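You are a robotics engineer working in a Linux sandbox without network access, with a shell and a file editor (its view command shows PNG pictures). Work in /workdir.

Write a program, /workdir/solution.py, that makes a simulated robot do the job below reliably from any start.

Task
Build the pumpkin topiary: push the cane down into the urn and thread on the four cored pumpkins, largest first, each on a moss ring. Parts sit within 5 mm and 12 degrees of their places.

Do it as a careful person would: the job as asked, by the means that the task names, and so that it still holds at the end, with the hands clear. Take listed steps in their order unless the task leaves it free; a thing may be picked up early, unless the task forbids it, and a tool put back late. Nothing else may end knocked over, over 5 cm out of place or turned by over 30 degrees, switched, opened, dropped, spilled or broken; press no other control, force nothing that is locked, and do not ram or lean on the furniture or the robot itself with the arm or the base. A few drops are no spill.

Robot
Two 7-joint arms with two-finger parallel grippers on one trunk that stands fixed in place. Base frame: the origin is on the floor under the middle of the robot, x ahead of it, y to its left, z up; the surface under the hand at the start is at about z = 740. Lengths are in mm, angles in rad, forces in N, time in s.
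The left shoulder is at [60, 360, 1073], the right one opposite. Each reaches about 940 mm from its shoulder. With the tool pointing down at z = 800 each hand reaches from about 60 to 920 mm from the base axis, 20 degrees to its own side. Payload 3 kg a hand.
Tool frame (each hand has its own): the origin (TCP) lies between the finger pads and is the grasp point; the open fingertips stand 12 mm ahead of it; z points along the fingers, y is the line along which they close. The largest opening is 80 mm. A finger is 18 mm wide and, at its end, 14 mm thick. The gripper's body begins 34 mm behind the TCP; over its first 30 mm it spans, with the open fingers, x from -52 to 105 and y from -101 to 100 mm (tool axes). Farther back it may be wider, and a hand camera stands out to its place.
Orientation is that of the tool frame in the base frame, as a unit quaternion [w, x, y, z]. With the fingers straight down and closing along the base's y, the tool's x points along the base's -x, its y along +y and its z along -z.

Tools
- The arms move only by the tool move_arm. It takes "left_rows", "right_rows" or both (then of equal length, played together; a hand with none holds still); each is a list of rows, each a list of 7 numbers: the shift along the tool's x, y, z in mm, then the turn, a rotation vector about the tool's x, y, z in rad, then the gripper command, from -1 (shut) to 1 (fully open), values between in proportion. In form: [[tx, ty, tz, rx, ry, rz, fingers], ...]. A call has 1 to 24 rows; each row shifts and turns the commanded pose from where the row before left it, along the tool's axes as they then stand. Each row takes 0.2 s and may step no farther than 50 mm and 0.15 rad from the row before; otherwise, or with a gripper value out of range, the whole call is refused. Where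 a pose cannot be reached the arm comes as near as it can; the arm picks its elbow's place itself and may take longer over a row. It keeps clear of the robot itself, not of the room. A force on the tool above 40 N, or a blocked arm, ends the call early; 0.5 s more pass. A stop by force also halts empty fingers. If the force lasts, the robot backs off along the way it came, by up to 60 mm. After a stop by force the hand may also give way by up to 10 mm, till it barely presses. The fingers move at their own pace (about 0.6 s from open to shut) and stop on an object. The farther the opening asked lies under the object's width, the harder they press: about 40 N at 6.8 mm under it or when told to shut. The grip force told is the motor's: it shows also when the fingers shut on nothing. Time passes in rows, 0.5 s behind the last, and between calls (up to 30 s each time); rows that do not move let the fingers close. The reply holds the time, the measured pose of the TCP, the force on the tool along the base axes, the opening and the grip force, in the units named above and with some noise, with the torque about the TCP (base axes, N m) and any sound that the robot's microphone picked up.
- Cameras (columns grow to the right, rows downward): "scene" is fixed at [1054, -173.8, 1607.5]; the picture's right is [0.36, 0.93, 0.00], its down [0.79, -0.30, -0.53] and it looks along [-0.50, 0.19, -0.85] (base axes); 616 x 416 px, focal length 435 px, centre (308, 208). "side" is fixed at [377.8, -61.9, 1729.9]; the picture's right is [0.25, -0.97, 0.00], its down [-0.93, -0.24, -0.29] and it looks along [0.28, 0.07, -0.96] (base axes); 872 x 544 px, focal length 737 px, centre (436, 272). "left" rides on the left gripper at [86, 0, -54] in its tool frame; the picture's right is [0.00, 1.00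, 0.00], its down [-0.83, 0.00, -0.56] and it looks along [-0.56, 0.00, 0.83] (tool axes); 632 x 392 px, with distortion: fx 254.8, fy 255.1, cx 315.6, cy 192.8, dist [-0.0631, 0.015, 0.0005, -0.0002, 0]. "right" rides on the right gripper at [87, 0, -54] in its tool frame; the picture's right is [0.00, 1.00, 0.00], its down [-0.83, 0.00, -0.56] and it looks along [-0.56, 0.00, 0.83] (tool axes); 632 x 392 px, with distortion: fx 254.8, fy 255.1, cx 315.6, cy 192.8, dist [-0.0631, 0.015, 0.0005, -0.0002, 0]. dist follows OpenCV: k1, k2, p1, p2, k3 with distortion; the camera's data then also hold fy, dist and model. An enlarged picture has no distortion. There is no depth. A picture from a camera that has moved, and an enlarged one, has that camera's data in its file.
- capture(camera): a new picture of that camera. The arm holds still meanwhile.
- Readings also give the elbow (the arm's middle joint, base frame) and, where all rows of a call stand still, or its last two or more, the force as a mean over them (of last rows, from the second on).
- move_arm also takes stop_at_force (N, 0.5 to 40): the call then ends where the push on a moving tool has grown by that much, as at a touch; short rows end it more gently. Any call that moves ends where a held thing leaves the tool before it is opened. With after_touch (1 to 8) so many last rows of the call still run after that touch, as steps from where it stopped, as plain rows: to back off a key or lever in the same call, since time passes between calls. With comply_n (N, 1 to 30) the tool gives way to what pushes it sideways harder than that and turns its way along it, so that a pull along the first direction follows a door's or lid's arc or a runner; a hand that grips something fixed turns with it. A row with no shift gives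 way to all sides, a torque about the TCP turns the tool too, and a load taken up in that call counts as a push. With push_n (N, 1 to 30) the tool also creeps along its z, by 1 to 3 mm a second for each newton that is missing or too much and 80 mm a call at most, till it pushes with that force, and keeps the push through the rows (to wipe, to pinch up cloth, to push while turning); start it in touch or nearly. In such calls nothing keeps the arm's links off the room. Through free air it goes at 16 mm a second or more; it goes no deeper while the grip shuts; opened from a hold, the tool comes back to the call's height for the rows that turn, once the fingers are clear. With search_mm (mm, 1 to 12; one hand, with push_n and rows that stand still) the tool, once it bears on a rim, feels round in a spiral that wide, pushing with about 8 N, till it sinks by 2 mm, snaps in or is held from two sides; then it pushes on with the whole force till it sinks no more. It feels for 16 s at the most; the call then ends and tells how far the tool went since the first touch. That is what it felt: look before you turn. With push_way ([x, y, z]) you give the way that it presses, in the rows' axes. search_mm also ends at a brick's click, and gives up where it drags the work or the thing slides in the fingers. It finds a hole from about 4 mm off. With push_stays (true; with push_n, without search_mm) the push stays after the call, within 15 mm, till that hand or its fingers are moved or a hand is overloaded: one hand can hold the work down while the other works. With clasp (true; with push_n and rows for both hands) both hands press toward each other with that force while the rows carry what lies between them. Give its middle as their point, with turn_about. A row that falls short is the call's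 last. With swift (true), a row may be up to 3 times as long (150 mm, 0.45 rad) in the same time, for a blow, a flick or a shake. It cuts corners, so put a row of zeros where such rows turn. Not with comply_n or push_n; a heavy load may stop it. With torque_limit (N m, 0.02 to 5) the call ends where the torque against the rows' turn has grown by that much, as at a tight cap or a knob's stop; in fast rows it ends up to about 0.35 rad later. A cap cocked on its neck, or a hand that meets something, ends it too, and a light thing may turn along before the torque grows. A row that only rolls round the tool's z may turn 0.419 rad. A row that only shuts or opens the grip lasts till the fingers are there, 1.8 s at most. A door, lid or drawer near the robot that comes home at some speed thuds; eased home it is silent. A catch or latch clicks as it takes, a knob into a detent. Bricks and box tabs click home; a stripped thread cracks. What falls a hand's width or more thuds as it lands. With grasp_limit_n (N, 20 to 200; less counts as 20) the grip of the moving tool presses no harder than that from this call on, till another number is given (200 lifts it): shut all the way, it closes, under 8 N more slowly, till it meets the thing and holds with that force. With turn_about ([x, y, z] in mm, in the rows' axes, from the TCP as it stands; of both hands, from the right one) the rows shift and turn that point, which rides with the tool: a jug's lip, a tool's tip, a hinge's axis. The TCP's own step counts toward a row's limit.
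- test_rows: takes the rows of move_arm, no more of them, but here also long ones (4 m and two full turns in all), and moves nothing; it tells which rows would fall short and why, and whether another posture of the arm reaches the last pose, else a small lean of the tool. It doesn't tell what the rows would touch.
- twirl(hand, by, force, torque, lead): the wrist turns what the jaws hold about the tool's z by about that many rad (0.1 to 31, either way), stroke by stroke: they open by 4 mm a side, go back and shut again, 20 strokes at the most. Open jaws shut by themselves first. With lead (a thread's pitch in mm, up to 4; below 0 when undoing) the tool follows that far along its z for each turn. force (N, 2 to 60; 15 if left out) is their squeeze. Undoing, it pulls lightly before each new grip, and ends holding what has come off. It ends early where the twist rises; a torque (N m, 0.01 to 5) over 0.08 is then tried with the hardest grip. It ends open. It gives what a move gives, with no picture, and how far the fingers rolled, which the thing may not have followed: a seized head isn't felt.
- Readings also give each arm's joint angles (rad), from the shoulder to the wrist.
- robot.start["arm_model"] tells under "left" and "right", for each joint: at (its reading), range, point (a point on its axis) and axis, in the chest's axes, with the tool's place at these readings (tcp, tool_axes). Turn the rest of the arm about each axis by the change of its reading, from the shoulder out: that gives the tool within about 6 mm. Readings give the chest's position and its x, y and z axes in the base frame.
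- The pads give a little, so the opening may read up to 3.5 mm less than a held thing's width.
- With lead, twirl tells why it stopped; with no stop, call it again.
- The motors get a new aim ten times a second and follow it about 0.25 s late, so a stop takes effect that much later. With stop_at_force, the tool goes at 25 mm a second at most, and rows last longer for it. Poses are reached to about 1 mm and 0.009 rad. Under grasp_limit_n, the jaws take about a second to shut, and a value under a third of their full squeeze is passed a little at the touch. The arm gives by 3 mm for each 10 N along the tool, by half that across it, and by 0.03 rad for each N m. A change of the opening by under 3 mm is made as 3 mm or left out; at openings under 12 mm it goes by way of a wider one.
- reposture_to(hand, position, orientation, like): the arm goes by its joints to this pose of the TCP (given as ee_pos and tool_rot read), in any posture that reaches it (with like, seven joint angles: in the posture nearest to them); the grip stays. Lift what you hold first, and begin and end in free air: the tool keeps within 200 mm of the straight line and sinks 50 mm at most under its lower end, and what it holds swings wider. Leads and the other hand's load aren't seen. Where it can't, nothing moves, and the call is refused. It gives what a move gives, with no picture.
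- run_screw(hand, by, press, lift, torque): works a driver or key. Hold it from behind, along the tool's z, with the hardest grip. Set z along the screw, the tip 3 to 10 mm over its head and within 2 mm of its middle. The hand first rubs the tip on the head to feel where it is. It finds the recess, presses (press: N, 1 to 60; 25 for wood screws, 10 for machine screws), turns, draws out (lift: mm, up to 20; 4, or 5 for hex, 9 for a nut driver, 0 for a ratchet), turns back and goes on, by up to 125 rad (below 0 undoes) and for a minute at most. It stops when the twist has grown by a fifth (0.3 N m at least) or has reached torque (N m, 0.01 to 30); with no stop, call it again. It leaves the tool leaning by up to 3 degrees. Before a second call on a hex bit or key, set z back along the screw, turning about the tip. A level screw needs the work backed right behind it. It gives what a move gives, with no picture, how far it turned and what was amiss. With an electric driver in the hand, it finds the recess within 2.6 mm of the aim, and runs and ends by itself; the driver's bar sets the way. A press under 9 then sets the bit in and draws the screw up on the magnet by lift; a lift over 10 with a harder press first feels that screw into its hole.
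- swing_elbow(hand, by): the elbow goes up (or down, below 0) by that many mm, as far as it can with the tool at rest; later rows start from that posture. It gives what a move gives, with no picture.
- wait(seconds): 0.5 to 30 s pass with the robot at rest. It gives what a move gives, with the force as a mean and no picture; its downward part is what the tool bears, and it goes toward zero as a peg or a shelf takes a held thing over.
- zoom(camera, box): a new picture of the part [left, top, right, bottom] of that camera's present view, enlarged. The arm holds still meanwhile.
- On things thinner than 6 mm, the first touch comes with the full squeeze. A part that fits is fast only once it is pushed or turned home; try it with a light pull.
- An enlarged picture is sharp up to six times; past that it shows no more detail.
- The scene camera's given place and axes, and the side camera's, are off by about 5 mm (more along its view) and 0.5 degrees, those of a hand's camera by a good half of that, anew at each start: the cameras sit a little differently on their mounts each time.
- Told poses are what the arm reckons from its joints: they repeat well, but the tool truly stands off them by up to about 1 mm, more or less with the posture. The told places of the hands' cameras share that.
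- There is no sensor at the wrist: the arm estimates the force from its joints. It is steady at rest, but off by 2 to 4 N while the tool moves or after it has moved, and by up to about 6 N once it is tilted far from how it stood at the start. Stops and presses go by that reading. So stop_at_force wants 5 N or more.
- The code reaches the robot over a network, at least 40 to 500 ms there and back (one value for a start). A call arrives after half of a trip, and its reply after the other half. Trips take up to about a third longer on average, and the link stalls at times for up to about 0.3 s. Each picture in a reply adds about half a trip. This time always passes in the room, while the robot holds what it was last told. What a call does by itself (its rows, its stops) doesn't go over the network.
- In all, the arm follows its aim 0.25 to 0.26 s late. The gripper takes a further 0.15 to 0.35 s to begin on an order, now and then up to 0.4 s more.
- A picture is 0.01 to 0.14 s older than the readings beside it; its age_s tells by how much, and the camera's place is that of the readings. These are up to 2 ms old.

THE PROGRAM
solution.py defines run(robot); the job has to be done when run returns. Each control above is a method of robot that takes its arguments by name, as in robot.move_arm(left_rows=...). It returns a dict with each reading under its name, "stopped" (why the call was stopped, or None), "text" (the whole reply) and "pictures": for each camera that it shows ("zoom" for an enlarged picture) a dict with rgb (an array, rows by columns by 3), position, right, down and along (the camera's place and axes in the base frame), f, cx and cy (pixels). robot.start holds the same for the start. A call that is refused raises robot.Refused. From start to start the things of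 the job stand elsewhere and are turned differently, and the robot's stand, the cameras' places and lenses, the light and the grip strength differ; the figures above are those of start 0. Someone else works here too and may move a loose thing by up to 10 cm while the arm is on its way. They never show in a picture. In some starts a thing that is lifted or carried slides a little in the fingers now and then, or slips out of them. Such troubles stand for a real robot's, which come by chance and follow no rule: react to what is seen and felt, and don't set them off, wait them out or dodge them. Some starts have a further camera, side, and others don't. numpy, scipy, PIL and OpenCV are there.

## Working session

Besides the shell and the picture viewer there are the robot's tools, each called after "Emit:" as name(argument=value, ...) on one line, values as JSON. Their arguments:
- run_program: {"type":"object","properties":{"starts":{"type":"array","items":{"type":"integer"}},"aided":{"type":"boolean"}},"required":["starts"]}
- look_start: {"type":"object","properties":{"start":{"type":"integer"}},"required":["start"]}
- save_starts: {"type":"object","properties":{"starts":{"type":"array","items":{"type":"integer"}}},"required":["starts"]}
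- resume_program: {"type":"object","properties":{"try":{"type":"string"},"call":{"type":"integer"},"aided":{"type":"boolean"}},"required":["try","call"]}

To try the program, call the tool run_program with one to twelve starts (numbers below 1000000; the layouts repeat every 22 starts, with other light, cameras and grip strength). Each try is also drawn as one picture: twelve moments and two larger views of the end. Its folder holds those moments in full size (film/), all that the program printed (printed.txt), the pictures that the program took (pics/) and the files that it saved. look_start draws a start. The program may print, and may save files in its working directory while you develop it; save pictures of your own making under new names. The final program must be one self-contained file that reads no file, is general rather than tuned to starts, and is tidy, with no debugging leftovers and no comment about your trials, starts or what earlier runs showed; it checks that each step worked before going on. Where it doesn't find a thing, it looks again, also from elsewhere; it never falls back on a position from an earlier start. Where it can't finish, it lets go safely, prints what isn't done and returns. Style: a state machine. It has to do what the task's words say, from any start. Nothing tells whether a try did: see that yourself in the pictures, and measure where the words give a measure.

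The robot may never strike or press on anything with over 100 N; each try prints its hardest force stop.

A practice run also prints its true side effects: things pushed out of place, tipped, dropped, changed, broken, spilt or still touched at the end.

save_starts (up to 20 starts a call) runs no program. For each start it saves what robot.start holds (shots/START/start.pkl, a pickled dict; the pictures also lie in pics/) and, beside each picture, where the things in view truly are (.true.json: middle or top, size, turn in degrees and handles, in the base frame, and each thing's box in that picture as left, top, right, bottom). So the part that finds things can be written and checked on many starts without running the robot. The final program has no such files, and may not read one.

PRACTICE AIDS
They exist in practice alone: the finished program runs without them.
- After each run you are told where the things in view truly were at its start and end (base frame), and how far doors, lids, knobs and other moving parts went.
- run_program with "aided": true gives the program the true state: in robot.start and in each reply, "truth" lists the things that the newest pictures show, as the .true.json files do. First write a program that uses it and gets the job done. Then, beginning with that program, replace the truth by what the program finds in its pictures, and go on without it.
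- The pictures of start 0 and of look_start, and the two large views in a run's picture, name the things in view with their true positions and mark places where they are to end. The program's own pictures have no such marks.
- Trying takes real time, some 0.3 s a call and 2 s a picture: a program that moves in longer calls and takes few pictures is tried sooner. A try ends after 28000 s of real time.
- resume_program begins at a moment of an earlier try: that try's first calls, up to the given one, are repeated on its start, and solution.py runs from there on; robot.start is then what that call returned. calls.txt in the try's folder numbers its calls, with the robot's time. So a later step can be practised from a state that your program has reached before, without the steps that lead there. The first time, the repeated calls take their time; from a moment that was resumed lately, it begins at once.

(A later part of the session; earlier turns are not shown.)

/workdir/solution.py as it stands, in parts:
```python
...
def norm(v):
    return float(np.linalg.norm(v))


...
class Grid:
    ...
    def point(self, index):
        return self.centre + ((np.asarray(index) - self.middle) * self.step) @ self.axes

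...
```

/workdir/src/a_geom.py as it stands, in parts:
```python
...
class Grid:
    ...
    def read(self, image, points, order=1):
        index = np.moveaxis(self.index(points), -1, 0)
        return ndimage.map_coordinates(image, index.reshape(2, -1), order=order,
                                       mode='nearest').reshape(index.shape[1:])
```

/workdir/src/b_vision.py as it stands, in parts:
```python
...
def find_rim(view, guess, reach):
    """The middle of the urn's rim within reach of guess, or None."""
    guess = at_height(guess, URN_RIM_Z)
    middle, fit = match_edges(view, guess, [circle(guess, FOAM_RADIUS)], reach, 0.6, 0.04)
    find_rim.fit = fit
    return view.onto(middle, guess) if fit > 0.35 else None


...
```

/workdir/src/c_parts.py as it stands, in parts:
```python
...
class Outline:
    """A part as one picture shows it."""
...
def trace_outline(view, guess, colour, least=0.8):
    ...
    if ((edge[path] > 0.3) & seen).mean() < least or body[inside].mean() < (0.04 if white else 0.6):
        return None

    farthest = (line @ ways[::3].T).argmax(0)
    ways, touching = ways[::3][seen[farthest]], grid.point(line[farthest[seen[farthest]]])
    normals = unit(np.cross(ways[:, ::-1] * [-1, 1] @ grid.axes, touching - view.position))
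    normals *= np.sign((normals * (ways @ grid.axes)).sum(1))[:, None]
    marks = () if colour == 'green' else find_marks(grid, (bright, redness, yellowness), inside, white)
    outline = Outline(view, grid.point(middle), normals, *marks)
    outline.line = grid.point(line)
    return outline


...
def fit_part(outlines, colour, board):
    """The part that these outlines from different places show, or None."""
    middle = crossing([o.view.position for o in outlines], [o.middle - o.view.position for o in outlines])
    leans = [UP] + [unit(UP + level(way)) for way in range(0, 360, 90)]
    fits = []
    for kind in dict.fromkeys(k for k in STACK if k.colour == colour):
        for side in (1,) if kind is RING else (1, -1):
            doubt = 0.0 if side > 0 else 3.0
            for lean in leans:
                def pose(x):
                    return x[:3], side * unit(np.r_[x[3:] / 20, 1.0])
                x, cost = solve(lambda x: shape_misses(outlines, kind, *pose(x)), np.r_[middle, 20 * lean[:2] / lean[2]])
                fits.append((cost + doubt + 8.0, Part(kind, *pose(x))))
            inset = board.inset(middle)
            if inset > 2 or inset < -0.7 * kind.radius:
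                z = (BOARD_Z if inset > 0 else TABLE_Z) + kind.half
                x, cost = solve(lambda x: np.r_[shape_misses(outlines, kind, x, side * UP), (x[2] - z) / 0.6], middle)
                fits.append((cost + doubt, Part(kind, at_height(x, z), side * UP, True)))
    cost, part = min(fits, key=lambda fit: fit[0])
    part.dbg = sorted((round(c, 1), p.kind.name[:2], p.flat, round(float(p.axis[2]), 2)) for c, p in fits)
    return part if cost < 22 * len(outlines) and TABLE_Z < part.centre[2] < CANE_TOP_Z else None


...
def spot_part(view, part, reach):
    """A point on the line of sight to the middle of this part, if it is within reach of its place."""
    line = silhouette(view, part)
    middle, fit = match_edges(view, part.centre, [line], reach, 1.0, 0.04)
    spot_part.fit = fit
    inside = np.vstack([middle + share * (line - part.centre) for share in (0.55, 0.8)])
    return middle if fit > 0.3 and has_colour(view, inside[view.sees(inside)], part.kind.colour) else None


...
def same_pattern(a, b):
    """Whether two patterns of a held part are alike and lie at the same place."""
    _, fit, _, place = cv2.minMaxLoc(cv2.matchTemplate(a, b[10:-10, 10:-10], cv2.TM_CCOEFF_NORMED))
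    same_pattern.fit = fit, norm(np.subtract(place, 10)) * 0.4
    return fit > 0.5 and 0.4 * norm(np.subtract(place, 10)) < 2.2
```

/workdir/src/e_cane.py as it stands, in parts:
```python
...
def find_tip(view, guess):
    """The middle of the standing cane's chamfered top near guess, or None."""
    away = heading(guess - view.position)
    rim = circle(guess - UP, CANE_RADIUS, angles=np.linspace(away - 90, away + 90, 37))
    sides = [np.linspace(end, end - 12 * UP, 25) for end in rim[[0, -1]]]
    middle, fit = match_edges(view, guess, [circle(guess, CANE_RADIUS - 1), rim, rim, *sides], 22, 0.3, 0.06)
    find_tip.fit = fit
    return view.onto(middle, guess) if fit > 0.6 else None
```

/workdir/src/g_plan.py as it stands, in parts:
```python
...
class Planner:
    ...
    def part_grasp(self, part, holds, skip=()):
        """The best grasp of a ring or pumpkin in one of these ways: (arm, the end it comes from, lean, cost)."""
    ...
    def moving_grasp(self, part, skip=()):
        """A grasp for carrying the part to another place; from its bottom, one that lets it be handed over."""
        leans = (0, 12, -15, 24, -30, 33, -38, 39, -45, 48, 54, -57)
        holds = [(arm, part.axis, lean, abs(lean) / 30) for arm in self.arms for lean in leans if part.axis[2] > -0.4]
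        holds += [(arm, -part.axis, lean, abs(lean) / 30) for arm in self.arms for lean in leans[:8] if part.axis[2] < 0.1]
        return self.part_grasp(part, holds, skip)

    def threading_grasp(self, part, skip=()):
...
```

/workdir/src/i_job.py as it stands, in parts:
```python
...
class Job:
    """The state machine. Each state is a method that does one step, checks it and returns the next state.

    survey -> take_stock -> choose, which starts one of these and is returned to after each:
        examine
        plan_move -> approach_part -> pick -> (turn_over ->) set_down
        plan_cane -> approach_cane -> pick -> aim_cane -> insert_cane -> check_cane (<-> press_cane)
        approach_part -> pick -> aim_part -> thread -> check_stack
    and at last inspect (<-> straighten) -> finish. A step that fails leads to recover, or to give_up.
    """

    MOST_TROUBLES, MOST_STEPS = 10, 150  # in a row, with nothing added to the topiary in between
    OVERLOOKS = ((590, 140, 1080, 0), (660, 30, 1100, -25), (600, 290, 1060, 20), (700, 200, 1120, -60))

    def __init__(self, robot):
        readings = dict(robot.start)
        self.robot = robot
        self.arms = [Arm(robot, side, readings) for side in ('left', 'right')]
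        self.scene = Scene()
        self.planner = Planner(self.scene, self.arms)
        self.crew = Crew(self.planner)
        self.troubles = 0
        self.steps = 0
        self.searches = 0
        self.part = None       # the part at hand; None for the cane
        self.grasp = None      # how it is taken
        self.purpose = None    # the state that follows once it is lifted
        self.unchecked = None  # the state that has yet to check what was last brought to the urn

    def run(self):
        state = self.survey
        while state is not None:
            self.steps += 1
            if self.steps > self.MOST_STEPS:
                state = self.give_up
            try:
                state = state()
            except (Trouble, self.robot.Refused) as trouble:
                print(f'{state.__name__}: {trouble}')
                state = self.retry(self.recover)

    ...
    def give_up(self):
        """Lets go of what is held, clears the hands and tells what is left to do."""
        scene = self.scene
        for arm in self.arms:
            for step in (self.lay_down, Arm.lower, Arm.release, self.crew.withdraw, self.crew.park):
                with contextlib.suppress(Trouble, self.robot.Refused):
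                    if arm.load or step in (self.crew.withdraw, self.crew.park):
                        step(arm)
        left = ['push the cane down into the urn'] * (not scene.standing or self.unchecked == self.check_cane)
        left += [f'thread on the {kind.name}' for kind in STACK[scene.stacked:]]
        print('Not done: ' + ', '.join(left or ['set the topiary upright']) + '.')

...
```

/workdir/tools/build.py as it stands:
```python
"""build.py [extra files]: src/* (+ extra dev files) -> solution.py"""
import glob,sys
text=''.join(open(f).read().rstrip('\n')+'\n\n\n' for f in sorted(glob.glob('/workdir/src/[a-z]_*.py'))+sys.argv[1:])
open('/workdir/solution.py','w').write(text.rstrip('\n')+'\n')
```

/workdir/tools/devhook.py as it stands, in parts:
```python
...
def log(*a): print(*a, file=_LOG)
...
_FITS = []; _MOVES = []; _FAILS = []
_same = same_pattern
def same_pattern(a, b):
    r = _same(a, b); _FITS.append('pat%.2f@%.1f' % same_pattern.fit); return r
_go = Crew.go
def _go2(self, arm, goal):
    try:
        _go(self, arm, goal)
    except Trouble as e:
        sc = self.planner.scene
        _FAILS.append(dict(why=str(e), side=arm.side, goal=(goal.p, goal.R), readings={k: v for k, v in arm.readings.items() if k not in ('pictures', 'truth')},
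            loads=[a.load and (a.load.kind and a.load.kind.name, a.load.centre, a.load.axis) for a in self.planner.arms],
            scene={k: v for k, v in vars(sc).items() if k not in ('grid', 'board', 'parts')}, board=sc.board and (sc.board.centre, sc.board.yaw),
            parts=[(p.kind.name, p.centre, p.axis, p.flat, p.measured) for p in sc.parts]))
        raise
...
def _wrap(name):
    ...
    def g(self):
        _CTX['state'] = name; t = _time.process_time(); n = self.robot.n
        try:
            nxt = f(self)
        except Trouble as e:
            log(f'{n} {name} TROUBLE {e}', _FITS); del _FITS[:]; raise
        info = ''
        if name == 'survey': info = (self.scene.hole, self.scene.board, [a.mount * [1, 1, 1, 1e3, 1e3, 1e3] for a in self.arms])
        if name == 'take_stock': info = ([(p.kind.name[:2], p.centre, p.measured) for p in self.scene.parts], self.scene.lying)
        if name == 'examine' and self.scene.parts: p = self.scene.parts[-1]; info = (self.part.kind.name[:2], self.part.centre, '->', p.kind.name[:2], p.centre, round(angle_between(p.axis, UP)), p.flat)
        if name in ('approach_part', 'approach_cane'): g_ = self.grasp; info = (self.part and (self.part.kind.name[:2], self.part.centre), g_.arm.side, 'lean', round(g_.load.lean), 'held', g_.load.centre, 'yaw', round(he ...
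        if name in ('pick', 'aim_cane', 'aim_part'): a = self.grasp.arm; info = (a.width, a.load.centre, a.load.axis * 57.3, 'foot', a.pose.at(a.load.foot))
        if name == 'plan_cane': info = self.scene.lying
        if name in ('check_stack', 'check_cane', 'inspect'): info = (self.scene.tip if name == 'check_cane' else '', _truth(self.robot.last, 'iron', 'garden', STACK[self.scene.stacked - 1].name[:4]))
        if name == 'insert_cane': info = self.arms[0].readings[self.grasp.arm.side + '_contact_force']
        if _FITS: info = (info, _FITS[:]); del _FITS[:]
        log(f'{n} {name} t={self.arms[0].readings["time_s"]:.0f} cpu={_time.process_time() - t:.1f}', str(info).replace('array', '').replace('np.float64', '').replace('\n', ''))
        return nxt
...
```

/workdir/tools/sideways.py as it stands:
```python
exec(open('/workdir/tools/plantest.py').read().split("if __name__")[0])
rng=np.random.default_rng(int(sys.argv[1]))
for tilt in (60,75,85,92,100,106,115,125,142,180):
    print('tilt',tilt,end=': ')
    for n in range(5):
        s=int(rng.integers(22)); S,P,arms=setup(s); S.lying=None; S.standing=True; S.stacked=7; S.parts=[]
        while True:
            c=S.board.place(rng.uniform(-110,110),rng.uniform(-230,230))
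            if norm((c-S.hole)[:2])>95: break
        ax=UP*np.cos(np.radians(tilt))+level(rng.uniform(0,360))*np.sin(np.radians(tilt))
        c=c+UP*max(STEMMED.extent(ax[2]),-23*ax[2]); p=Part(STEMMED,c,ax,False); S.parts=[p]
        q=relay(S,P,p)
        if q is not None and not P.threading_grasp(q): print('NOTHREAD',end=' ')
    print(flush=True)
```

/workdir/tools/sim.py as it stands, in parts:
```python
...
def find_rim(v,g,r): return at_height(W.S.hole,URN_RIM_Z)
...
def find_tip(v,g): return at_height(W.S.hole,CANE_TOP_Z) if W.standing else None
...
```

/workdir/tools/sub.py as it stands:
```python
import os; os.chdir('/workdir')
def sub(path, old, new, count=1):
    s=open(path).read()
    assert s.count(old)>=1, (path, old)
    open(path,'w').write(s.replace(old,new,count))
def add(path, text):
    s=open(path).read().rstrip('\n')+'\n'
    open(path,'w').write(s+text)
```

```bash
cd /workdir && cat > /tmp/e1.py <<'EOF'
exec(open('/workdir/tools/sub.py').read())
sub('src/g_plan.py', '''        leans = (0, 12, -15, 24, -30, 33, -38, 39, -45, 48, 54, -57)
        holds = [(arm, part.axis, lean, abs(lean) / 30) for arm in self.arms for lean in leans if part.axis[2] > -0.4]
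        holds += [(arm, -part.axis, lean, abs(lean) / 30) for arm in self.arms for lean in leans[:8] if part.axis[2] < 0.1]
        return self.part_grasp(part, holds, skip)
''', '''        slight, steep = (0, 12, -15, 24, -30, 33, -38, 39), (-45, 48, 54, -57, 64, -72, 76, -87)
        ways = [(part.axis, lean) for lean in slight + steep if part.axis[2] > -0.7]
        ways += [(-part.axis, lean) for lean in slight if part.axis[2] < 0.1]
        return self.part_grasp(part, [(arm, end, lean, abs(lean) / 30) for arm in self.arms for end, lean in ways], skip)
''')
EOF
python3 /tmp/e1.py; (python3 tools/sideways.py 0 > /tmp/s0.txt &  python3 tools/sideways.py 1 > /tmp/s1.txt; wait); cat /tmp/s0.txt /tmp/s1.txt
```

```text
tilt 60: [str54/2 t12] [stl-30/2] [stl39/7] [stl39/2] [stl-38/2] 
tilt 75: [str-38/2] [stl-45/2] [str-38/5] [stl76/2 t36] NOGRASP st [810.  25. 772.] 
tilt 85: [stl39/2] [str54/5 t12] [stl76/2 t36] [stl-45/7] [str-57/2] 
tilt 92: [str-57/2] [str76/2 t36] [str-57/5] [stl-57/2] [stl-57/2] 
tilt 100: [str-141/7 flip [630.  -3. 915.]] [stl-147/2 flip [581.   2. 911.]] [stl76/7 t36] [str-141/7 flip [577.  -3. 915.]] NOGRASP st [ 854. -222.  772.] 
tilt 106: [stl-72/2 t12] [stl-72/2 t12] [str64/2 t24] [stl142/8 flip [587.   3. 910.]] [str76/7 t36] 
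tilt 115: [str150/2 flip [634.  -2. 910.]] [stl-147/7 flip [681.   4. 915.]] [stl-141/5 flip [635.   3. 914.]] [str-87/5 t24] [stl-141/2 flip [581.   2. 911.]] 
tilt 125: [str-141/2 flip [581.  -2. 911.]] [str165/7 flip [581.  -6. 906.]] [str-141/7 flip [672.  -4. 914.]] [stl165/2 flip [585.   2. 910.]] [stl142/10 flip [579.   6. 954.]] 
tilt 142: [str180/5 flip [627.  -5. 908.]] [stl-168/2 flip [615.   2. 910.]] [stl180/7 flip [588.   7. 907.]] [str-156/5 flip [635.  -4. 912.]] [str-180/7 flip [673.  -7. 907.]] 
tilt 180: [stl-180/2 flip [628.   2. 910.]] [stl180/2 flip [635.   2. 910.]] [stl180/2 flip [676.   2. 910.]] [stl180/2 flip [627.   2. 910.]] [stl180/2 flip [634.   2. 910.]] 
tilt 60: [str54/2 t12] [str12/7] [stl-30/2] [stl-30/2] [stl-30/2] 
tilt 75: [stl76/2 t36] [stl-38/5] [stl-87/7 t24] [str-38/2] [str-30/5] 
tilt 85: [stl-72/2 t12] [str-72/5 t12] [str76/5 t36] [stl76/2 t36] [str-45/7] 
tilt 92: [stl-57/2] [stl76/5 t36] [str-141/5 flip [625.  -3. 913.]] [str-72/2 t12] [stl-141/5 flip [582.   3. 913.]] 
tilt 100: [str-147/7 flip [671.  -4. 915.]] [str-147/8 flip [627.  -4. 919.]] [str-72/2 t12] [stl142/2 flip [631.   2. 959.]] [str-72/2 t12] 
tilt 106: [stl-141/5 flip [582.   3. 913.]] [str-72/2 t12] [stl-147/5 flip [631.   3. 910.]] [stl142/2 flip [631.   2. 959.]] [str-141/7 flip [ 585.   -3. 1018.]] 
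tilt 115: [stl-156/5 flip [679.   4. 913.]] [str150/5 flip [582.  -3. 957.]] [str-87/2 t24] [stl150/2 flip [634.   2. 910.]] [stl-141/5 flip [625.   3. 913.]] 
tilt 125: [stl165/7 flip [586.   6. 906.]] [stl-141/5 flip [630.   3. 913.]] [stl165/7 flip [641.   6. 910.]] [str165/7 flip [629.  -6. 906.]] NOGRASP st [790.  45. 771.] 
tilt 142: [str165/2 flip [580.  -2. 910.]] [str180/5 flip [634.  -5. 909.]] NOGRASP st [ 815. -153.  770.] [stl-180/8 flip [624.   8. 910.]] [stl-168/7 flip [632.   6. 913.]] 
tilt 180: [stl-156/2 flip [581.   2. 911.]] [stl180/2 flip [628.   2. 910.]] [str180/2 flip [635.  -2. 910.]] [stl-180/2 flip [632.   2. 910.]] [stl180/2 flip [634.   2. 910.]] 
```

```bash
cd /workdir && cp -r src /workdir/tools/src_dbg_backup && cat > /tmp/e1.py <<'EOF'
exec(open('/workdir/tools/sub.py').read())
sub('src/b_vision.py', "    find_rim.fit = fit\n", "")
sub('src/c_parts.py', """    outline = Outline(view, grid.point(middle), normals, *marks)
    outline.line = grid.point(line)
    return outline
""", """    return Outline(view, grid.point(middle), normals, *marks)
""")
sub('src/c_parts.py', "    part.dbg = sorted((round(c, 1), p.kind.name[:2], p.flat, round(float(p.axis[2]), 2)) for c, p in fits)\n", "")
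sub('src/c_parts.py', "    spot_part.fit = fit\n", "")
sub('src/c_parts.py', "    same_pattern.fit = fit, norm(np.subtract(place, 10)) * 0.4\n", "")
sub('src/e_cane.py', "    find_tip.fit = fit\n", "")
sub('tools/devhook.py', """    r = _same(a, b); _FITS.append('pat%.2f@%.1f' % same_pattern.fit); return r
""", """    _, fit, _, place = cv2.minMaxLoc(cv2.matchTemplate(a, b[10:-10, 10:-10], cv2.TM_CCOEFF_NORMED))
    _FITS.append('pat%.2f@%.1f' % (fit, norm(np.subtract(place, 10)) * 0.4)); return _same(a, b)
""")
sub('src/i_job.py', """        examine
        plan_move -> approach_part -> pick -> (turn_over ->) set_down
        plan_cane -> approach_cane -> pick -> aim_cane -> insert_cane -> check_cane (<-> press_cane)
        approach_part -> pick -> aim_part -> thread -> check_stack
""", """        examine
        plan_move -> approach_part -> pick -> (turn_over ->) set_down
        plan_move -> drag
        plan_cane -> approach_cane -> pick -> aim_cane -> insert_cane -> check_cane (<-> press_cane) -> advance
        approach_part -> pick -> aim_part -> thread -> check_stack -> advance
""")
sub('src/i_job.py', """        self.robot = robot
        self.arms =""", """        self.failures = (Trouble, robot.Refused, ValueError, cv2.error)
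        self.arms =""")
sub('src/i_job.py', "except (Trouble, self.robot.Refused) as trouble:", "except self.failures as trouble:")
sub('src/i_job.py', "contextlib.suppress(Trouble, self.robot.Refused)", "contextlib.suppress(*self.failures)")
sub('tools/devhook.py', "self.robot.n\n", "self.arms[0].robot.n\n")
sub('tools/devhook.py', "self.robot.last", "self.arms[0].robot.last")
sub('tools/devhook.py', "        except Trouble as e:\n            log(f'{n} {name} TROUBLE {e}', _FITS); del _FITS[:]; raise", "        except Exception as e:\n            log(f'{n} {name} TROUBLE {e}', _FITS, '' if isinstance(e, Trouble) else _tb.format_exc()); del _FITS[:]; raise")
EOF
python3 /tmp/e1.py; grep -n "self\.robot" src/i_job.py tools/sim.py tools/devhook.py | head; grep -n "\.fit\b\|\.dbg\|\.line\b\|\.q\b" src/*.py; python3 tools/build.py; python3 -m pyflakes solution.py 2>&1 | head; cat tools/simall.sh
```

```text
python3.13: No module named pyflakes
#!/bin/bash
# simall.sh seed...  : all layouts offline on two processes
export OMP_NUM_THREADS=1 OPENBLAS_NUM_THREADS=1
a=""; b=""
for s in "$@"; do for l in 0 2 4 6 8 10 12 14 16 18 20; do a="$a $l:$s"; b="$b $((l+1)):$s"; done; done
python3 /workdir/tools/sim.py $a > /tmp/sim1.txt 2>&1 & python3 /workdir/tools/sim.py $b > /tmp/sim2.txt 2>&1; wait
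cat /tmp/sim1.txt /tmp/sim2.txt
```

```bash
cd /workdir && time bash tools/simall.sh 1 | cut -c1-160 && python3 tools/build.py tools/devhook.py
```

```text
0:1 ok t=619 calls=255 pics=108 cpu=17 moves=2 cal10x2 weak2 
2:1 ok t=795 calls=343 pics=145 cpu=14 moves=3 cal10x2 weak2x2 slipx2 
4:1 ok t=618 calls=259 pics=105 cpu=11 moves=1 cal10x2 weak2 
6:1 ok t=670 calls=277 pics=109 cpu=13 moves=2 cal10x2 weak2x2 
8:1 ok t=848 calls=357 pics=155 cpu=14 moves=4 cal10x2 weak2x5 slipx2 detour:approach_part:True 
10:1 ok t=711 calls=297 pics=128 cpu=10 moves=2 cal10x2 weak4 slip 
12:1 ok t=767 calls=317 pics=152 cpu=11 moves=1 cal10x2 slipx3 detour:aim_part:True 
14:1 ok t=654 calls=268 pics=120 cpu=12 moves=1 cal10x2 weak2 slip 
16:1 ok t=760 calls=310 pics=139 cpu=15 moves=2 cal10x2 slipx2 
18:1 ok t=842 calls=353 pics=149 cpu=18 moves=4 cal10x2 weak2x3 slipx2 
20:1 ok t=774 calls=340 pics=132 cpu=18 moves=4 cal10x2 weak2x2 slip 
1:1 ok t=649 calls=263 pics=109 cpu=13 moves=2 cal10x2 weak2x2 
3:1 ok t=744 calls=293 pics=125 cpu=14 moves=3 cal10x2 weak2x2 slip 
5:1 ok t=666 calls=266 pics=121 cpu=9 moves=1 cal10x2 weak2 detour:approach_part:True slip 
7:1 ok t=754 calls=314 pics=128 cpu=16 moves=3 cal10x2 weak2x2 detour:set_down:Truex2 detour:examine:Truex2 slip 
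9:1 ok t=830 calls=350 pics=174 cpu=21 moves=3 cal10x2 weak2 slipx4 
11:1 ok t=926 calls=385 pics=192 cpu=13 moves=3 cal10x2 weak2x2 detour:approach_part:True slipx5 
13:1 ok t=831 calls=349 pics=183 cpu=12 moves=4 cal10x2 weak2 slipx5 
15:1 ok t=677 calls=273 pics=122 cpu=17 moves=1 cal10x2 slip detour:approach_part:Truex2 
17:1 ok t=762 calls=305 pics=137 cpu=14 moves=1 cal10x2 detour:aim_cane:True slipx2 detour:take_stock:True detour:approach_part:Truex2 detour:aim_part:Truex2 de
19:1 ok t=669 calls=274 pics=133 cpu=8 moves=0 cal10x2 slipx2 
21:1 ok t=584 calls=242 pics=101 cpu=11 moves=0 cal10x2 
real	2m38.820s
user	5m7.569s
sys	0m0.771s
```

Emit:
run_program(starts=[2,11,15,19,21,5,6,7,20,9], aided=true)

```text
start 2: the program ran to its end; ended at 942 s after 501 calls; force stops 0; side effects: none; picture: runs/024_start2/film.png
truly, at the start (base frame, mm): iron urn middle [741.0, -70.0, 782.0], turned 87.0 degrees; moss ring middle [671.0, 127.0, 759.0], turned -166.0 degrees; large cored pumpkin middle [667.0, -183.0, 771.0], turned -81.0 degrees; moss ring middle [685.0, 65.0, 759.0], turned -90.0 degrees; medium cored pumpkin middle [564.0, 131.0, 762.0], turned -9.0 degrees; moss ring middle [602.0, -305.0, 759.0], turned 6.0 degrees; small cored pumpkin middle [596.0, 213.0, 761.0], turned 66.0 degrees; moss ring middle [757.0, 36.0, 759.0], turned 133.0 degrees; stemmed cored pumpkin middle [830.0, 8.0, 771.0], turned 174.0 degrees; garden cane middle [615.0, -60.0, 768.0], turned 172.0 degrees; index card middle [836.0, 590.0, 881.0], turned -90.0 degrees; folded blue t-shirt middle [763.0, -463.0, 771.0], turned -89.0 degrees; topiary board middle [715.0, -60.0, 754.0], turned -90.0 degrees; folded blue t-shirt middle [761.0, -460.0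, 750.0], turned -91.0 degrees
truly, at the end (base frame, mm): iron urn middle [741.0, -70.0, 782.0], turned 87.0 degrees; moss ring middle [742.0, -69.0, 919.0], turned 72.0 degrees; large cored pumpkin middle [741.0, -70.0, 842.0], turned -54.0 degrees; moss ring middle [742.0, -69.0, 815.0], turned -56.0 degrees; medium cored pumpkin middle [741.0, -70.0, 894.0], turned -66.0 degrees; moss ring middle [741.0, -70.0, 965.0], turned -77.0 degrees; small cored pumpkin middle [742.0, -71.0, 942.0], turned 19.0 degrees; moss ring middle [741.0, -69.0, 869.0], turned 33.0 degrees; stemmed cored pumpkin middle [742.0, -71.0, 991.0], turned 162.0 degrees; garden cane middle [741.0, -71.0, 879.0], turned 57.0 degrees
approach_part: the moss ring is no longer where it was
The topiary is built.

start 11: the program ran to its end; ended at 848 s after 451 calls; force stops 0; side effects: none; picture: runs/024_start11/film.png
truly, at the start (base frame, mm): iron urn middle [729.0, 96.0, 782.0], turned -49.0 degrees; moss ring middle [672.0, 223.0, 759.0], turned -165.0 degrees; large cored pumpkin middle [690.0, -140.0, 771.0], turned 139.0 degrees; moss ring middle [590.0, 273.0, 759.0], turned -105.0 degrees; medium cored pumpkin middle [822.0, 242.0, 769.0], turned -85.0 degrees; moss ring middle [572.0, 38.0, 756.0], turned 90.0 degrees; small cored pumpkin middle [749.0, 336.0, 767.0], turned -18.0 degrees; moss ring middle [861.0, -117.0, 755.0], turned 124.0 degrees; stemmed cored pumpkin middle [725.0, -28.0, 771.0], turned -133.0 degrees; garden cane middle [615.0, 90.0, 768.0], turned -176.0 degrees; folded blue t-shirt middle [763.0, -313.0, 771.0], turned -89.0 degrees; folded blue t-shirt middle [761.0, -310.0, 750.0], turned -91.0 degrees; topiary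 board middle [715.0, 90.0, 754.0], turned -90.0 degrees
truly, at the end (base frame, mm): iron urn middle [729.0, 96.0, 782.0], turned -49.0 degrees; moss ring middle [729.0, 97.0, 815.0], turned 167.0 degrees; large cored pumpkin middle [728.0, 96.0, 842.0], turned 159.0 degrees; moss ring middle [728.0, 97.0, 869.0], turned -17.0 degrees; medium cored pumpkin middle [729.0, 96.0, 894.0], turned -148.0 degrees; moss ring middle [729.0, 95.0, 965.0], turned -171.0 degrees; small cored pumpkin middle [728.0, 97.0, 942.0], turned -73.0 degrees; moss ring middle [729.0, 95.0, 919.0], turned 134.0 degrees; stemmed cored pumpkin middle [729.0, 96.0, 991.0], turned -105.0 degrees; garden cane middle [729.0, 96.0, 879.0], turned -57.0 degrees
The topiary is built.

start 15: the program ran to its end; ended at 729 s after 418 calls; force stops 0; side effects: none; picture: runs/024_start15/film.png
truly, at the start (base frame, mm): iron urn middle [748.0, 107.0, 782.0], turned -86.0 degrees; moss ring middle [585.0, 274.0, 759.0], turned 3.0 degrees; large cored pumpkin middle [871.0, -77.0, 765.0], turned 101.0 degrees; moss ring middle [644.0, 217.0, 759.0], turned -167.0 degrees; medium cored pumpkin middle [774.0, 3.0, 769.0], turned -119.0 degrees; moss ring middle [751.0, 205.0, 759.0], turned -25.0 degrees; small cored pumpkin middle [774.0, 323.0, 767.0], turned -61.0 degrees; moss ring middle [764.0, -126.0, 759.0], turned 30.0 degrees; stemmed cored pumpkin middle [642.0, -114.0, 771.0], turned -161.0 degrees; garden cane middle [608.0, 98.0, 768.0], turned -178.0 degrees; topiary board middle [708.0, 104.0, 754.0], turned -86.0 degrees; folded blue t-shirt middle [763.0, -313.0, 771.0], turned -89.0 degrees; folded blue t-shirt middle [761.0, -310.0, 750.0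], turned -91.0 degrees
truly, at the end (base frame, mm): iron urn middle [748.0, 107.0, 782.0], turned -86.0 degrees; moss ring middle [748.0, 108.0, 919.0], turned 92.0 degrees; large cored pumpkin middle [748.0, 106.0, 842.0], turned -147.0 degrees; moss ring middle [749.0, 108.0, 869.0], turned -178.0 degrees; medium cored pumpkin middle [748.0, 107.0, 894.0], turned -91.0 degrees; moss ring middle [749.0, 108.0, 815.0], turned -67.0 degrees; small cored pumpkin middle [748.0, 107.0, 942.0], turned 173.0 degrees; moss ring middle [749.0, 105.0, 965.0], turned 125.0 degrees; stemmed cored pumpkin middle [748.0, 107.0, 991.0], turned -39.0 degrees; garden cane middle [748.0, 107.0, 879.0], turned -57.0 degrees
The topiary is built.

start 19: the program ran to its end; ended at 701 s after 416 calls; force stops 0; side effects: none; picture: runs/024_start19/film.png
truly, at the start (base frame, mm): iron urn middle [735.0, -50.0, 782.0], turned -92.0 degrees; moss ring middle [798.0, 199.0, 759.0], turned -14.0 degrees; large cored pumpkin middle [747.0, -250.0, 771.0], turned -92.0 degrees; moss ring middle [571.0, 127.0, 759.0], turned 122.0 degrees; medium cored pumpkin middle [661.0, -168.0, 769.0], turned 164.0 degrees; moss ring middle [579.0, -198.0, 759.0], turned 90.0 degrees; small cored pumpkin middle [726.0, 184.0, 767.0], turned 133.0 degrees; moss ring middle [615.0, -275.0, 759.0], turned -109.0 degrees; stemmed cored pumpkin middle [644.0, -80.0, 771.0], turned -24.0 degrees; garden cane middle [596.0, -44.0, 768.0], turned 174.0 degrees; topiary board middle [695.0, -48.0, 754.0], turned -92.0 degrees; folded blue t-shirt middle [763.0, -463.0, 771.0], turned -89.0 degrees; folded blue t-shirt middle [761.0, -460.0, 750.0], turned -91.0 degrees
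truly, at the end (base frame, mm): iron urn middle [735.0, -50.0, 782.0], turned -92.0 degrees; moss ring middle [735.0, -49.0, 965.0], turned -143.0 degrees; large cored pumpkin middle [736.0, -50.0, 842.0], turned -27.0 degrees; moss ring middle [736.0, -49.0, 869.0], turned -55.0 degrees; medium cored pumpkin middle [735.0, -49.0, 894.0], turned -169.0 degrees; moss ring middle [736.0, -50.0, 815.0], turned -109.0 degrees; small cored pumpkin middle [736.0, -49.0, 942.0], turned -8.0 degrees; moss ring middle [736.0, -51.0, 919.0], turned -104.0 degrees; stemmed cored pumpkin middle [735.0, -50.0, 991.0], turned -80.0 degrees; garden cane middle [735.0, -50.0, 879.0], turned 58.0 degrees
approach_part: the stemmed pumpkin is no longer where it was
The topiary is built.

start 21: the program ran to its end; ended at 825 s after 537 calls; force stops 0; side effects: none; picture: runs/024_start21/film.png
truly, at the start (base frame, mm): iron urn middle [791.0, -65.0, 782.0], turned -88.0 degrees; moss ring middle [733.0, 192.0, 759.0], turned 104.0 degrees; large cored pumpkin middle [759.0, -225.0, 771.0], turned 166.0 degrees; moss ring middle [573.0, 182.0, 759.0], turned -169.0 degrees; medium cored pumpkin middle [817.0, 64.0, 769.0], turned 84.0 degrees; moss ring middle [691.0, 33.0, 759.0], turned -124.0 degrees; small cored pumpkin middle [831.0, 195.0, 767.0], turned 66.0 degrees; moss ring middle [639.0, -259.0, 759.0], turned -25.0 degrees; stemmed cored pumpkin middle [659.0, -111.0, 771.0], turned -83.0 degrees; garden cane middle [613.0, -55.0, 768.0], turned 179.0 degrees; topiary board middle [713.0, -52.0, 754.0], turned -88.0 degrees; folded blue t-shirt middle [763.0, -463.0, 771.0], turned -89.0 degrees; folded blue t-shirt middle [761.0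, -460.0, 750.0], turned -91.0 degrees
truly, at the end (base frame, mm): iron urn middle [791.0, -65.0, 782.0], turned -88.0 degrees; moss ring middle [790.0, -64.0, 919.0], turned -15.0 degrees; large cored pumpkin middle [791.0, -66.0, 842.0], turned -87.0 degrees; moss ring middle [790.0, -64.0, 965.0], turned -46.0 degrees; medium cored pumpkin middle [791.0, -64.0, 894.0], turned 55.0 degrees; moss ring middle [792.0, -64.0, 815.0], turned 154.0 degrees; small cored pumpkin middle [791.0, -64.0, 942.0], turned -32.0 degrees; moss ring middle [791.0, -66.0, 869.0], turned -6.0 degrees; stemmed cored pumpkin middle [791.0, -65.0, 991.0], turned 56.0 degrees; garden cane middle [791.0, -65.0, 879.0], turned 67.0 degrees
aim_part: the right hand lost what it held
aim_part: the right hand lost what it held
aim_part: the left hand lost what it held
The topiary is built.

start 5: the program ran to its end; ended at 634 s after 389 calls; force stops 0; side effects: none; picture: runs/024_start5/film.png
truly, at the start (base frame, mm): iron urn middle [694.0, 15.0, 782.0], turned -77.0 degrees; moss ring middle [570.0, 218.0, 755.0], turned -21.0 degrees; large cored pumpkin middle [828.0, -185.0, 771.0], turned 116.0 degrees; moss ring middle [737.0, 285.0, 759.0], turned 37.0 degrees; medium cored pumpkin middle [730.0, 202.0, 769.0], turned 100.0 degrees; moss ring middle [695.0, -85.0, 759.0], turned -90.0 degrees; small cored pumpkin middle [828.0, 281.0, 767.0], turned 92.0 degrees; moss ring middle [655.0, -158.0, 759.0], turned -23.0 degrees; stemmed cored pumpkin middle [822.0, 184.0, 771.0], turned 117.0 degrees; garden cane middle [615.0, 40.0, 768.0], turned 29.0 degrees; folded blue t-shirt middle [763.0, -363.0, 771.0], turned -89.0 degrees; folded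 blue t-shirt middle [761.0, -360.0, 750.0], turned -91.0 degrees; topiary board middle [715.0, 40.0, 754.0], turned -90.0 degrees
truly, at the end (base frame, mm): iron urn middle [694.0, 15.0, 782.0], turned -77.0 degrees; moss ring middle [694.0, 16.0, 965.0], turned 158.0 degrees; large cored pumpkin middle [694.0, 14.0, 842.0], turned -175.0 degrees; moss ring middle [695.0, 15.0, 919.0], turned -110.0 degrees; medium cored pumpkin middle [694.0, 14.0, 894.0], turned -41.0 degrees; moss ring middle [695.0, 14.0, 815.0], turned -77.0 degrees; small cored pumpkin middle [694.0, 14.0, 942.0], turned 22.0 degrees; moss ring middle [694.0, 14.0, 869.0], turned 8.0 degrees; stemmed cored pumpkin middle [693.0, 15.0, 991.0], turned 51.0 degrees; garden cane middle [694.0, 15.0, 879.0], turned -58.0 degrees
The topiary is built.

start 6: the program ran to its end; ended at 767 s after 481 calls; force stops 0; side effects: none; picture: runs/024_start6/film.png
truly, at the start (base frame, mm): iron urn middle [755.0, 40.0, 782.0], turned -90.0 degrees; moss ring middle [711.0, 272.0, 759.0], turned -107.0 degrees; large cored pumpkin middle [732.0, -163.0, 771.0], turned -13.0 degrees; moss ring middle [674.0, 151.0, 759.0], turned -72.0 degrees; medium cored pumpkin middle [785.0, 155.0, 769.0], turned -50.0 degrees; moss ring middle [771.0, -46.0, 759.0], turned -169.0 degrees; small cored pumpkin middle [782.0, 242.0, 767.0], turned -10.0 degrees; moss ring middle [856.0, -201.0, 757.0], turned -90.0 degrees; stemmed cored pumpkin middle [561.0, -135.0, 761.0], turned -46.0 degrees; garden cane middle [615.0, 40.0, 768.0], turned 179.0 degrees; topiary board middle [715.0, 40.0, 754.0], turned -90.0 degrees
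truly, at the end (base frame, mm): iron urn middle [755.0, 40.0, 782.0], turned -90.0 degrees; moss ring middle [756.0, 41.0, 919.0], turned 111.0 degrees; large cored pumpkin middle [754.0, 41.0, 842.0], turned 20.0 degrees; moss ring middle [754.0, 40.0, 869.0], turned 151.0 degrees; medium cored pumpkin middle [755.0, 41.0, 894.0], turned -110.0 degrees; moss ring middle [754.0, 40.0, 815.0], turned 172.0 degrees; small cored pumpkin middle [756.0, 40.0, 942.0], turned -77.0 degrees; moss ring middle [755.0, 41.0, 965.0], turned -148.0 degrees; stemmed cored pumpkin middle [754.0, 40.0, 991.0], turned 86.0 degrees; garden cane middle [755.0, 40.0, 879.0], turned -56.0 degrees
approach_part: the moss ring is no longer where it was
The topiary is built.

start 7: the program ran to its end; ended at 996 s after 529 calls; force stops 0; side effects: none; picture: runs/024_start7/film.png
truly, at the start (base frame, mm): iron urn middle [702.0, -61.0, 782.0], turned -174.0 degrees; moss ring middle [687.0, 43.0, 759.0], turned -47.0 degrees; large cored pumpkin middle [764.0, -282.0, 771.0], turned -12.0 degrees; moss ring middle [574.0, 19.0, 757.0], turned 0.0 degrees; medium cored pumpkin middle [575.0, 215.0, 763.0], turned -159.0 degrees; moss ring middle [811.0, 4.0, 759.0], turned 157.0 degrees; small cored pumpkin middle [731.0, 124.0, 767.0], turned 167.0 degrees; moss ring middle [805.0, -145.0, 759.0], turned 44.0 degrees; stemmed cored pumpkin middle [837.0, 77.0, 771.0], turned 9.0 degrees; garden cane middle [615.0, -46.0, 768.0], turned 22.0 degrees; topiary board middle [715.0, -48.0, 754.0], turned -91.0 degrees; folded blue t-shirt middle [763.0, -463.0, 771.0], turned -89.0 degrees; folded blue t-shirt middle [761.0, -460.0, 750.0], turned -91.0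 degrees
truly, at the end (base frame, mm): iron urn middle [702.0, -61.0, 782.0], turned -174.0 degrees; moss ring middle [703.0, -59.0, 815.0], turned -73.0 degrees; large cored pumpkin middle [702.0, -61.0, 842.0], turned 58.0 degrees; moss ring middle [703.0, -60.0, 919.0], turned -155.0 degrees; medium cored pumpkin middle [703.0, -59.0, 894.0], turned 158.0 degrees; moss ring middle [702.0, -62.0, 869.0], turned -147.0 degrees; small cored pumpkin middle [703.0, -61.0, 942.0], turned 43.0 degrees; moss ring middle [703.0, -61.0, 965.0], turned 54.0 degrees; stemmed cored pumpkin middle [702.0, -60.0, 991.0], turned -54.0 degrees; garden cane middle [702.0, -60.0, 879.0], turned 58.0 degrees
approach_part: the moss ring is no longer where it was
The topiary is built.

start 20: the program ran to its end; ended at 825 s after 474 calls; force stops 0; side effects: none; picture: runs/024_start20/film.png
truly, at the start (base frame, mm): iron urn middle [691.0, -92.0, 782.0], turned 92.0 degrees; moss ring middle [774.0, 184.0, 759.0], turned 2.0 degrees; large cored pumpkin middle [757.0, -292.0, 771.0], turned -32.0 degrees; moss ring middle [568.0, 93.0, 757.0], turned -138.0 degrees; medium cored pumpkin middle [722.0, 48.0, 769.0], turned -126.0 degrees; moss ring middle [593.0, -249.0, 759.0], turned 48.0 degrees; small cored pumpkin middle [645.0, 217.0, 758.0], turned -62.0 degrees; moss ring middle [793.0, -56.0, 759.0], turned 63.0 degrees; stemmed cored pumpkin middle [799.0, 60.0, 771.0], turned -15.0 degrees; garden cane middle [612.0, -62.0, 768.0], turned 29.0 degrees; topiary board middle [712.0, -60.0, 754.0], turned -89.0 degrees
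truly, at the end (base frame, mm): iron urn middle [691.0, -92.0, 782.0], turned 92.0 degrees; moss ring middle [693.0, -92.0, 919.0], turned -130.0 degrees; large cored pumpkin middle [692.0, -93.0, 842.0], turned 31.0 degrees; moss ring middle [693.0, -92.0, 965.0], turned 54.0 degrees; medium cored pumpkin middle [692.0, -92.0, 894.0], turned 173.0 degrees; moss ring middle [692.0, -94.0, 869.0], turned 49.0 degrees; small cored pumpkin middle [693.0, -91.0, 942.0], turned -166.0 degrees; moss ring middle [691.0, -93.0, 815.0], turned 106.0 degrees; stemmed cored pumpkin middle [691.0, -92.0, 991.0], turned -79.0 degrees; garden cane middle [692.0, -92.0, 879.0], turned 53.0 degrees
approach_part: the left arm finds no free way
The topiary is built.

start 9: the program ran to its end; ended at 883 s after 536 calls; force stops 0; side effects: none; picture: runs/024_start9/film.png
truly, at the start (base frame, mm): iron urn middle [710.0, 88.0, 782.0], turned 176.0 degrees; moss ring middle [725.0, 330.0, 759.0], turned 51.0 degrees; large cored pumpkin middle [806.0, -124.0, 771.0], turned 26.0 degrees; moss ring middle [637.0, 349.0, 759.0], turned -134.0 degrees; medium cored pumpkin middle [565.0, 249.0, 763.0], turned -78.0 degrees; moss ring middle [804.0, 156.0, 759.0], turned -8.0 degrees; small cored pumpkin middle [817.0, 53.0, 767.0], turned -14.0 degrees; moss ring middle [623.0, -119.0, 759.0], turned -27.0 degrees; stemmed cored pumpkin middle [711.0, -78.0, 771.0], turned -59.0 degrees; garden cane middle [615.0, 90.0, 768.0], turned 87.0 degrees; folded blue t-shirt middle [763.0, -313.0, 771.0], turned -89.0 degrees; folded blue t-shirt middle [761.0, -310.0, 750.0], turned -91.0 degrees; topiary board middle [715.0, 90.0, 754.0], turned -90.0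 degrees
truly, at the end (base frame, mm): iron urn middle [710.0, 88.0, 782.0], turned 176.0 degrees; moss ring middle [710.0, 88.0, 919.0], turned -4.0 degrees; large cored pumpkin middle [710.0, 87.0, 842.0], turned 94.0 degrees; moss ring middle [711.0, 88.0, 965.0], turned -161.0 degrees; medium cored pumpkin middle [710.0, 89.0, 894.0], turned -95.0 degrees; moss ring middle [711.0, 88.0, 815.0], turned -20.0 degrees; small cored pumpkin middle [710.0, 88.0, 942.0], turned -111.0 degrees; moss ring middle [711.0, 89.0, 869.0], turned 140.0 degrees; stemmed cored pumpkin middle [710.0, 88.0, 991.0], turned -12.0 degrees; garden cane middle [710.0, 88.0, 879.0], turned -58.0 degrees
approach_part: the stemmed pumpkin is no longer where it was
The topiary is built.
```

```bash
cd /workdir; for s in 2 11 15 19 21 5 6 7 20 9; do echo "== $s"; grep -h "call\|TROUBLE" runs/024_start$s/log.txt | cut -c1-230; done
```

```text
== 2
   call 169 right stopped in row 11 (right hand): the force on the tool changed by as much as was asked; the [] [741.5, -72.3, 897.0] [-0.4, -2.3, 3.3]
180 approach_part TROUBLE the moss ring is no longer where it was ['0.08@5.6'] 
   call 317 left stopped in row 8 (left hand): the force on the tool changed by as much as was asked; the c [] [641.2, 66.7, 777.6] [-0.8, -1.6, 1.2]
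== 11
== 15
== 19
346 approach_part TROUBLE the stemmed pumpkin is no longer where it was ['0.09@5.5'] 
== 21
   call 200 right stopped in row 9 (right hand): the held thing left the tool; the commanded pose is now the ['heard: thud'] [753.7, -211.4, 918.1] [-2.3, -1.3, -0.7]
199 aim_part TROUBLE the right hand lost what it held [] 
   call 242 right stopped in row 7 (right hand): the held thing left the tool; the commanded pose is now the ['heard: thud'] [755.8, -192.1, 943.3] [-2.6, -1.7, -1.3]
241 aim_part TROUBLE the right hand lost what it held [] 
   call 362 left stopped in row 9 (left hand): the held thing left the tool; the commanded pose is now the  [] [698.9, 148.2, 868.6] [-0.5, -0.8, -1.4]
361 aim_part TROUBLE the left hand lost what it held [] 
== 5
== 6
213 approach_part TROUBLE the moss ring is no longer where it was ['0.15@11.0'] 
== 7
205 approach_part TROUBLE the moss ring is no longer where it was ['0.03@11.9'] 
   call 435 right stopped in row 12 (right hand): the force on the tool changed by as much as was asked; the [] [791.3, -71.7, 782.3] [-1.7, -0.8, 2.2]
== 20
365 approach_part TROUBLE the left arm finds no free way [] 
== 9
   call 330 left stopped in row 21 (left hand): the force on the tool changed by as much as was asked; the  [] [710.6, 92.1, 901.4] [-1.8, -1.8, 1.7]
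438 approach_part TROUBLE the stemmed pumpkin is no longer where it was ['0.05@8.1'] 
```

View /workdir/runs/024_start21/film.png

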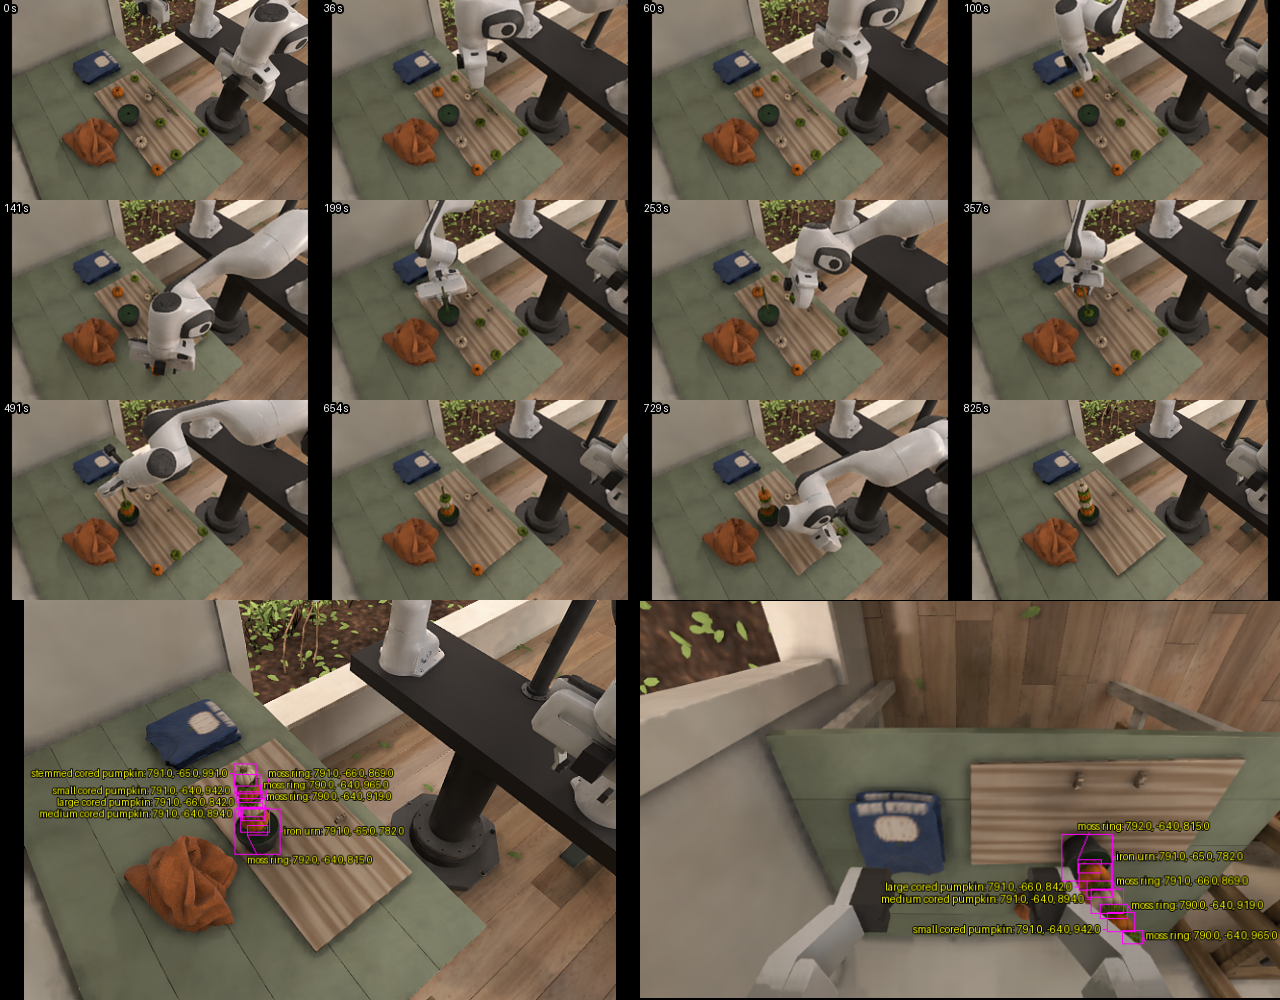

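View /workdir/start0/pics/000_side.png

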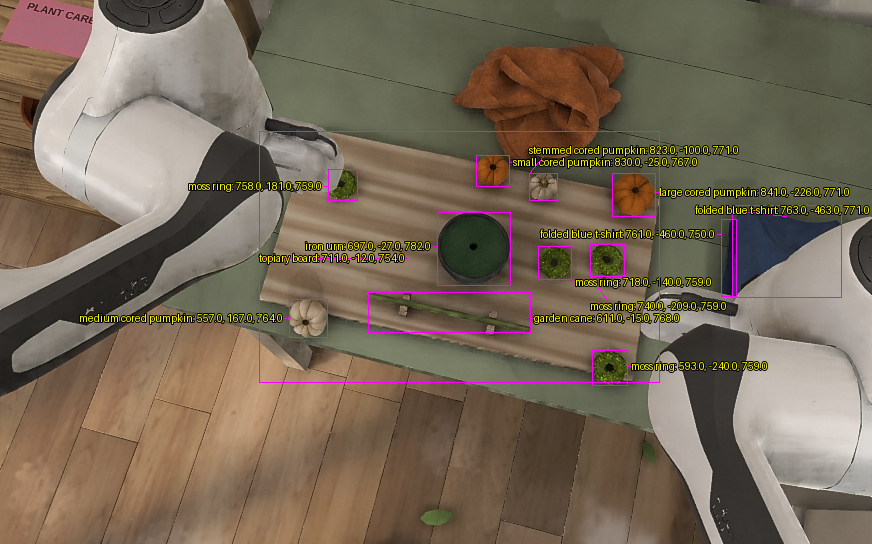

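```bash
cd /workdir && python3 - <<'EOF'
import json,glob
f=sorted(glob.glob('shots/0/pics/*side*.true.json'))[0]
for t in json.load(open(f)) if isinstance(json.load(open(f)),list) else json.load(open(f)).values(): print(str(t)[:330])
EOF
grep -n "" runs/024_start20/log.txt | sed -n '/^[0-9]*:3[3-9][0-9] /p' | cut -c1-260 | head -20
```

```text
0.0
[{'name': 'iron urn', 'centre': [697.0, -27.0, 782.0], 'size': [96.0, 96.0, 60.0], 'yaw': 88.0, 'tilt': 0, 'foot_top_z': [752.0, 812.0], 'box': [437, 212, 510, 285]}, {'name': 'moss ring', 'centre': [758.0, 181.0, 759.0], 'size': [46.0, 44.0, 15.0], 'yaw': 106.0, 'tilt': 0, 'foot_top_z': [752.0, 767.0], 'box': [328, 169, 357, 20
74:330 choose t=570 cpu=0.0 
75:330 examine t=577 cpu=0.3 ('sm', ([651.9,  63.5, 767.5]), '->', 'sm', ([652.1,  64. , 767.5]), 0, True)
76:335 choose t=577 cpu=0.1 
77:335 approach_part t=585 cpu=0.1 ((('sm', ([651.5,  62.7, 767.5])), 'left', 'lean', -45, 'held', ([-0.,  0.,  2.]), 'yaw', -162), ['0.91@1.4'])
78:339 pick t=598 cpu=0.0 ((43.9, ([1. , 0.5, 2.8]), ([ 40.7,  -0.1, -40.4]), 'foot', ([605.3,  47.3, 811.2])), ['0.90@1.6'])
79:349 aim_part t=614 cpu=0.3 ((43.9, ([1.7, 1. , 3.5]), ([ 40.7,  -0.1, -40.4]), 'foot', ([ 691.1,  -94. , 1005.6])), ['0.80@1.5', '0.85@1.1', 'pat0.70@0.4'])
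80:357 thread t=623 cpu=0.0 
81:361 check_stack t=630 cpu=0.2 (('', [('iron u', [691.0, -92.0, 782.0], 0), ('small ', [693.0, -91.0, 942.0], 0), ('garden', [692.0, -92.0, 879.0], 1)]), ['0.78@1.4'])
82:365 advance t=630 cpu=0.0 
83:365 choose t=630 cpu=0.2 
84:365 plan_move t=630 cpu=0.3 
85:365 approach_part TROUBLE the left arm finds no free way [] 
86:367 recover t=635 cpu=0.0 
87:367 take_stock t=657 cpu=6.6 (([('mo', ([568.9,  93.2, 756.6]), True), ('st', ([799.3,  60. , 766. ]), True), ('sm', ([ 697.1, -102.7,  767. ]), False)], None), ['0.70@1.3', '0.66@1.1'])
88:384 choose t=657 cpu=0.0 
89:384 examine t=669 cpu=0.3 ('sm', ([ 697.1, -102.7,  767. ]), '->', 'st', ([799.3,  60. , 766. ]), 0, True)
90:386 choose t=669 cpu=0.5 
91:386 plan_move t=669 cpu=0.2 
92:386 approach_part t=678 cpu=0.2 ((('mo', ([568.2,  93.9, 756.6])), 'left', 'lean', -30, 'held', ([0.4, 0. , 7. ]), 'yaw', -11), ['0.81@1.1'])
93:390 pick t=690 cpu=0.0 (44.9, ([0.6, 0. , 6.6]), ([ 28.7,  -0.4, -49.6]), 'foot', ([567. ,  85.7, 829.9]))
```

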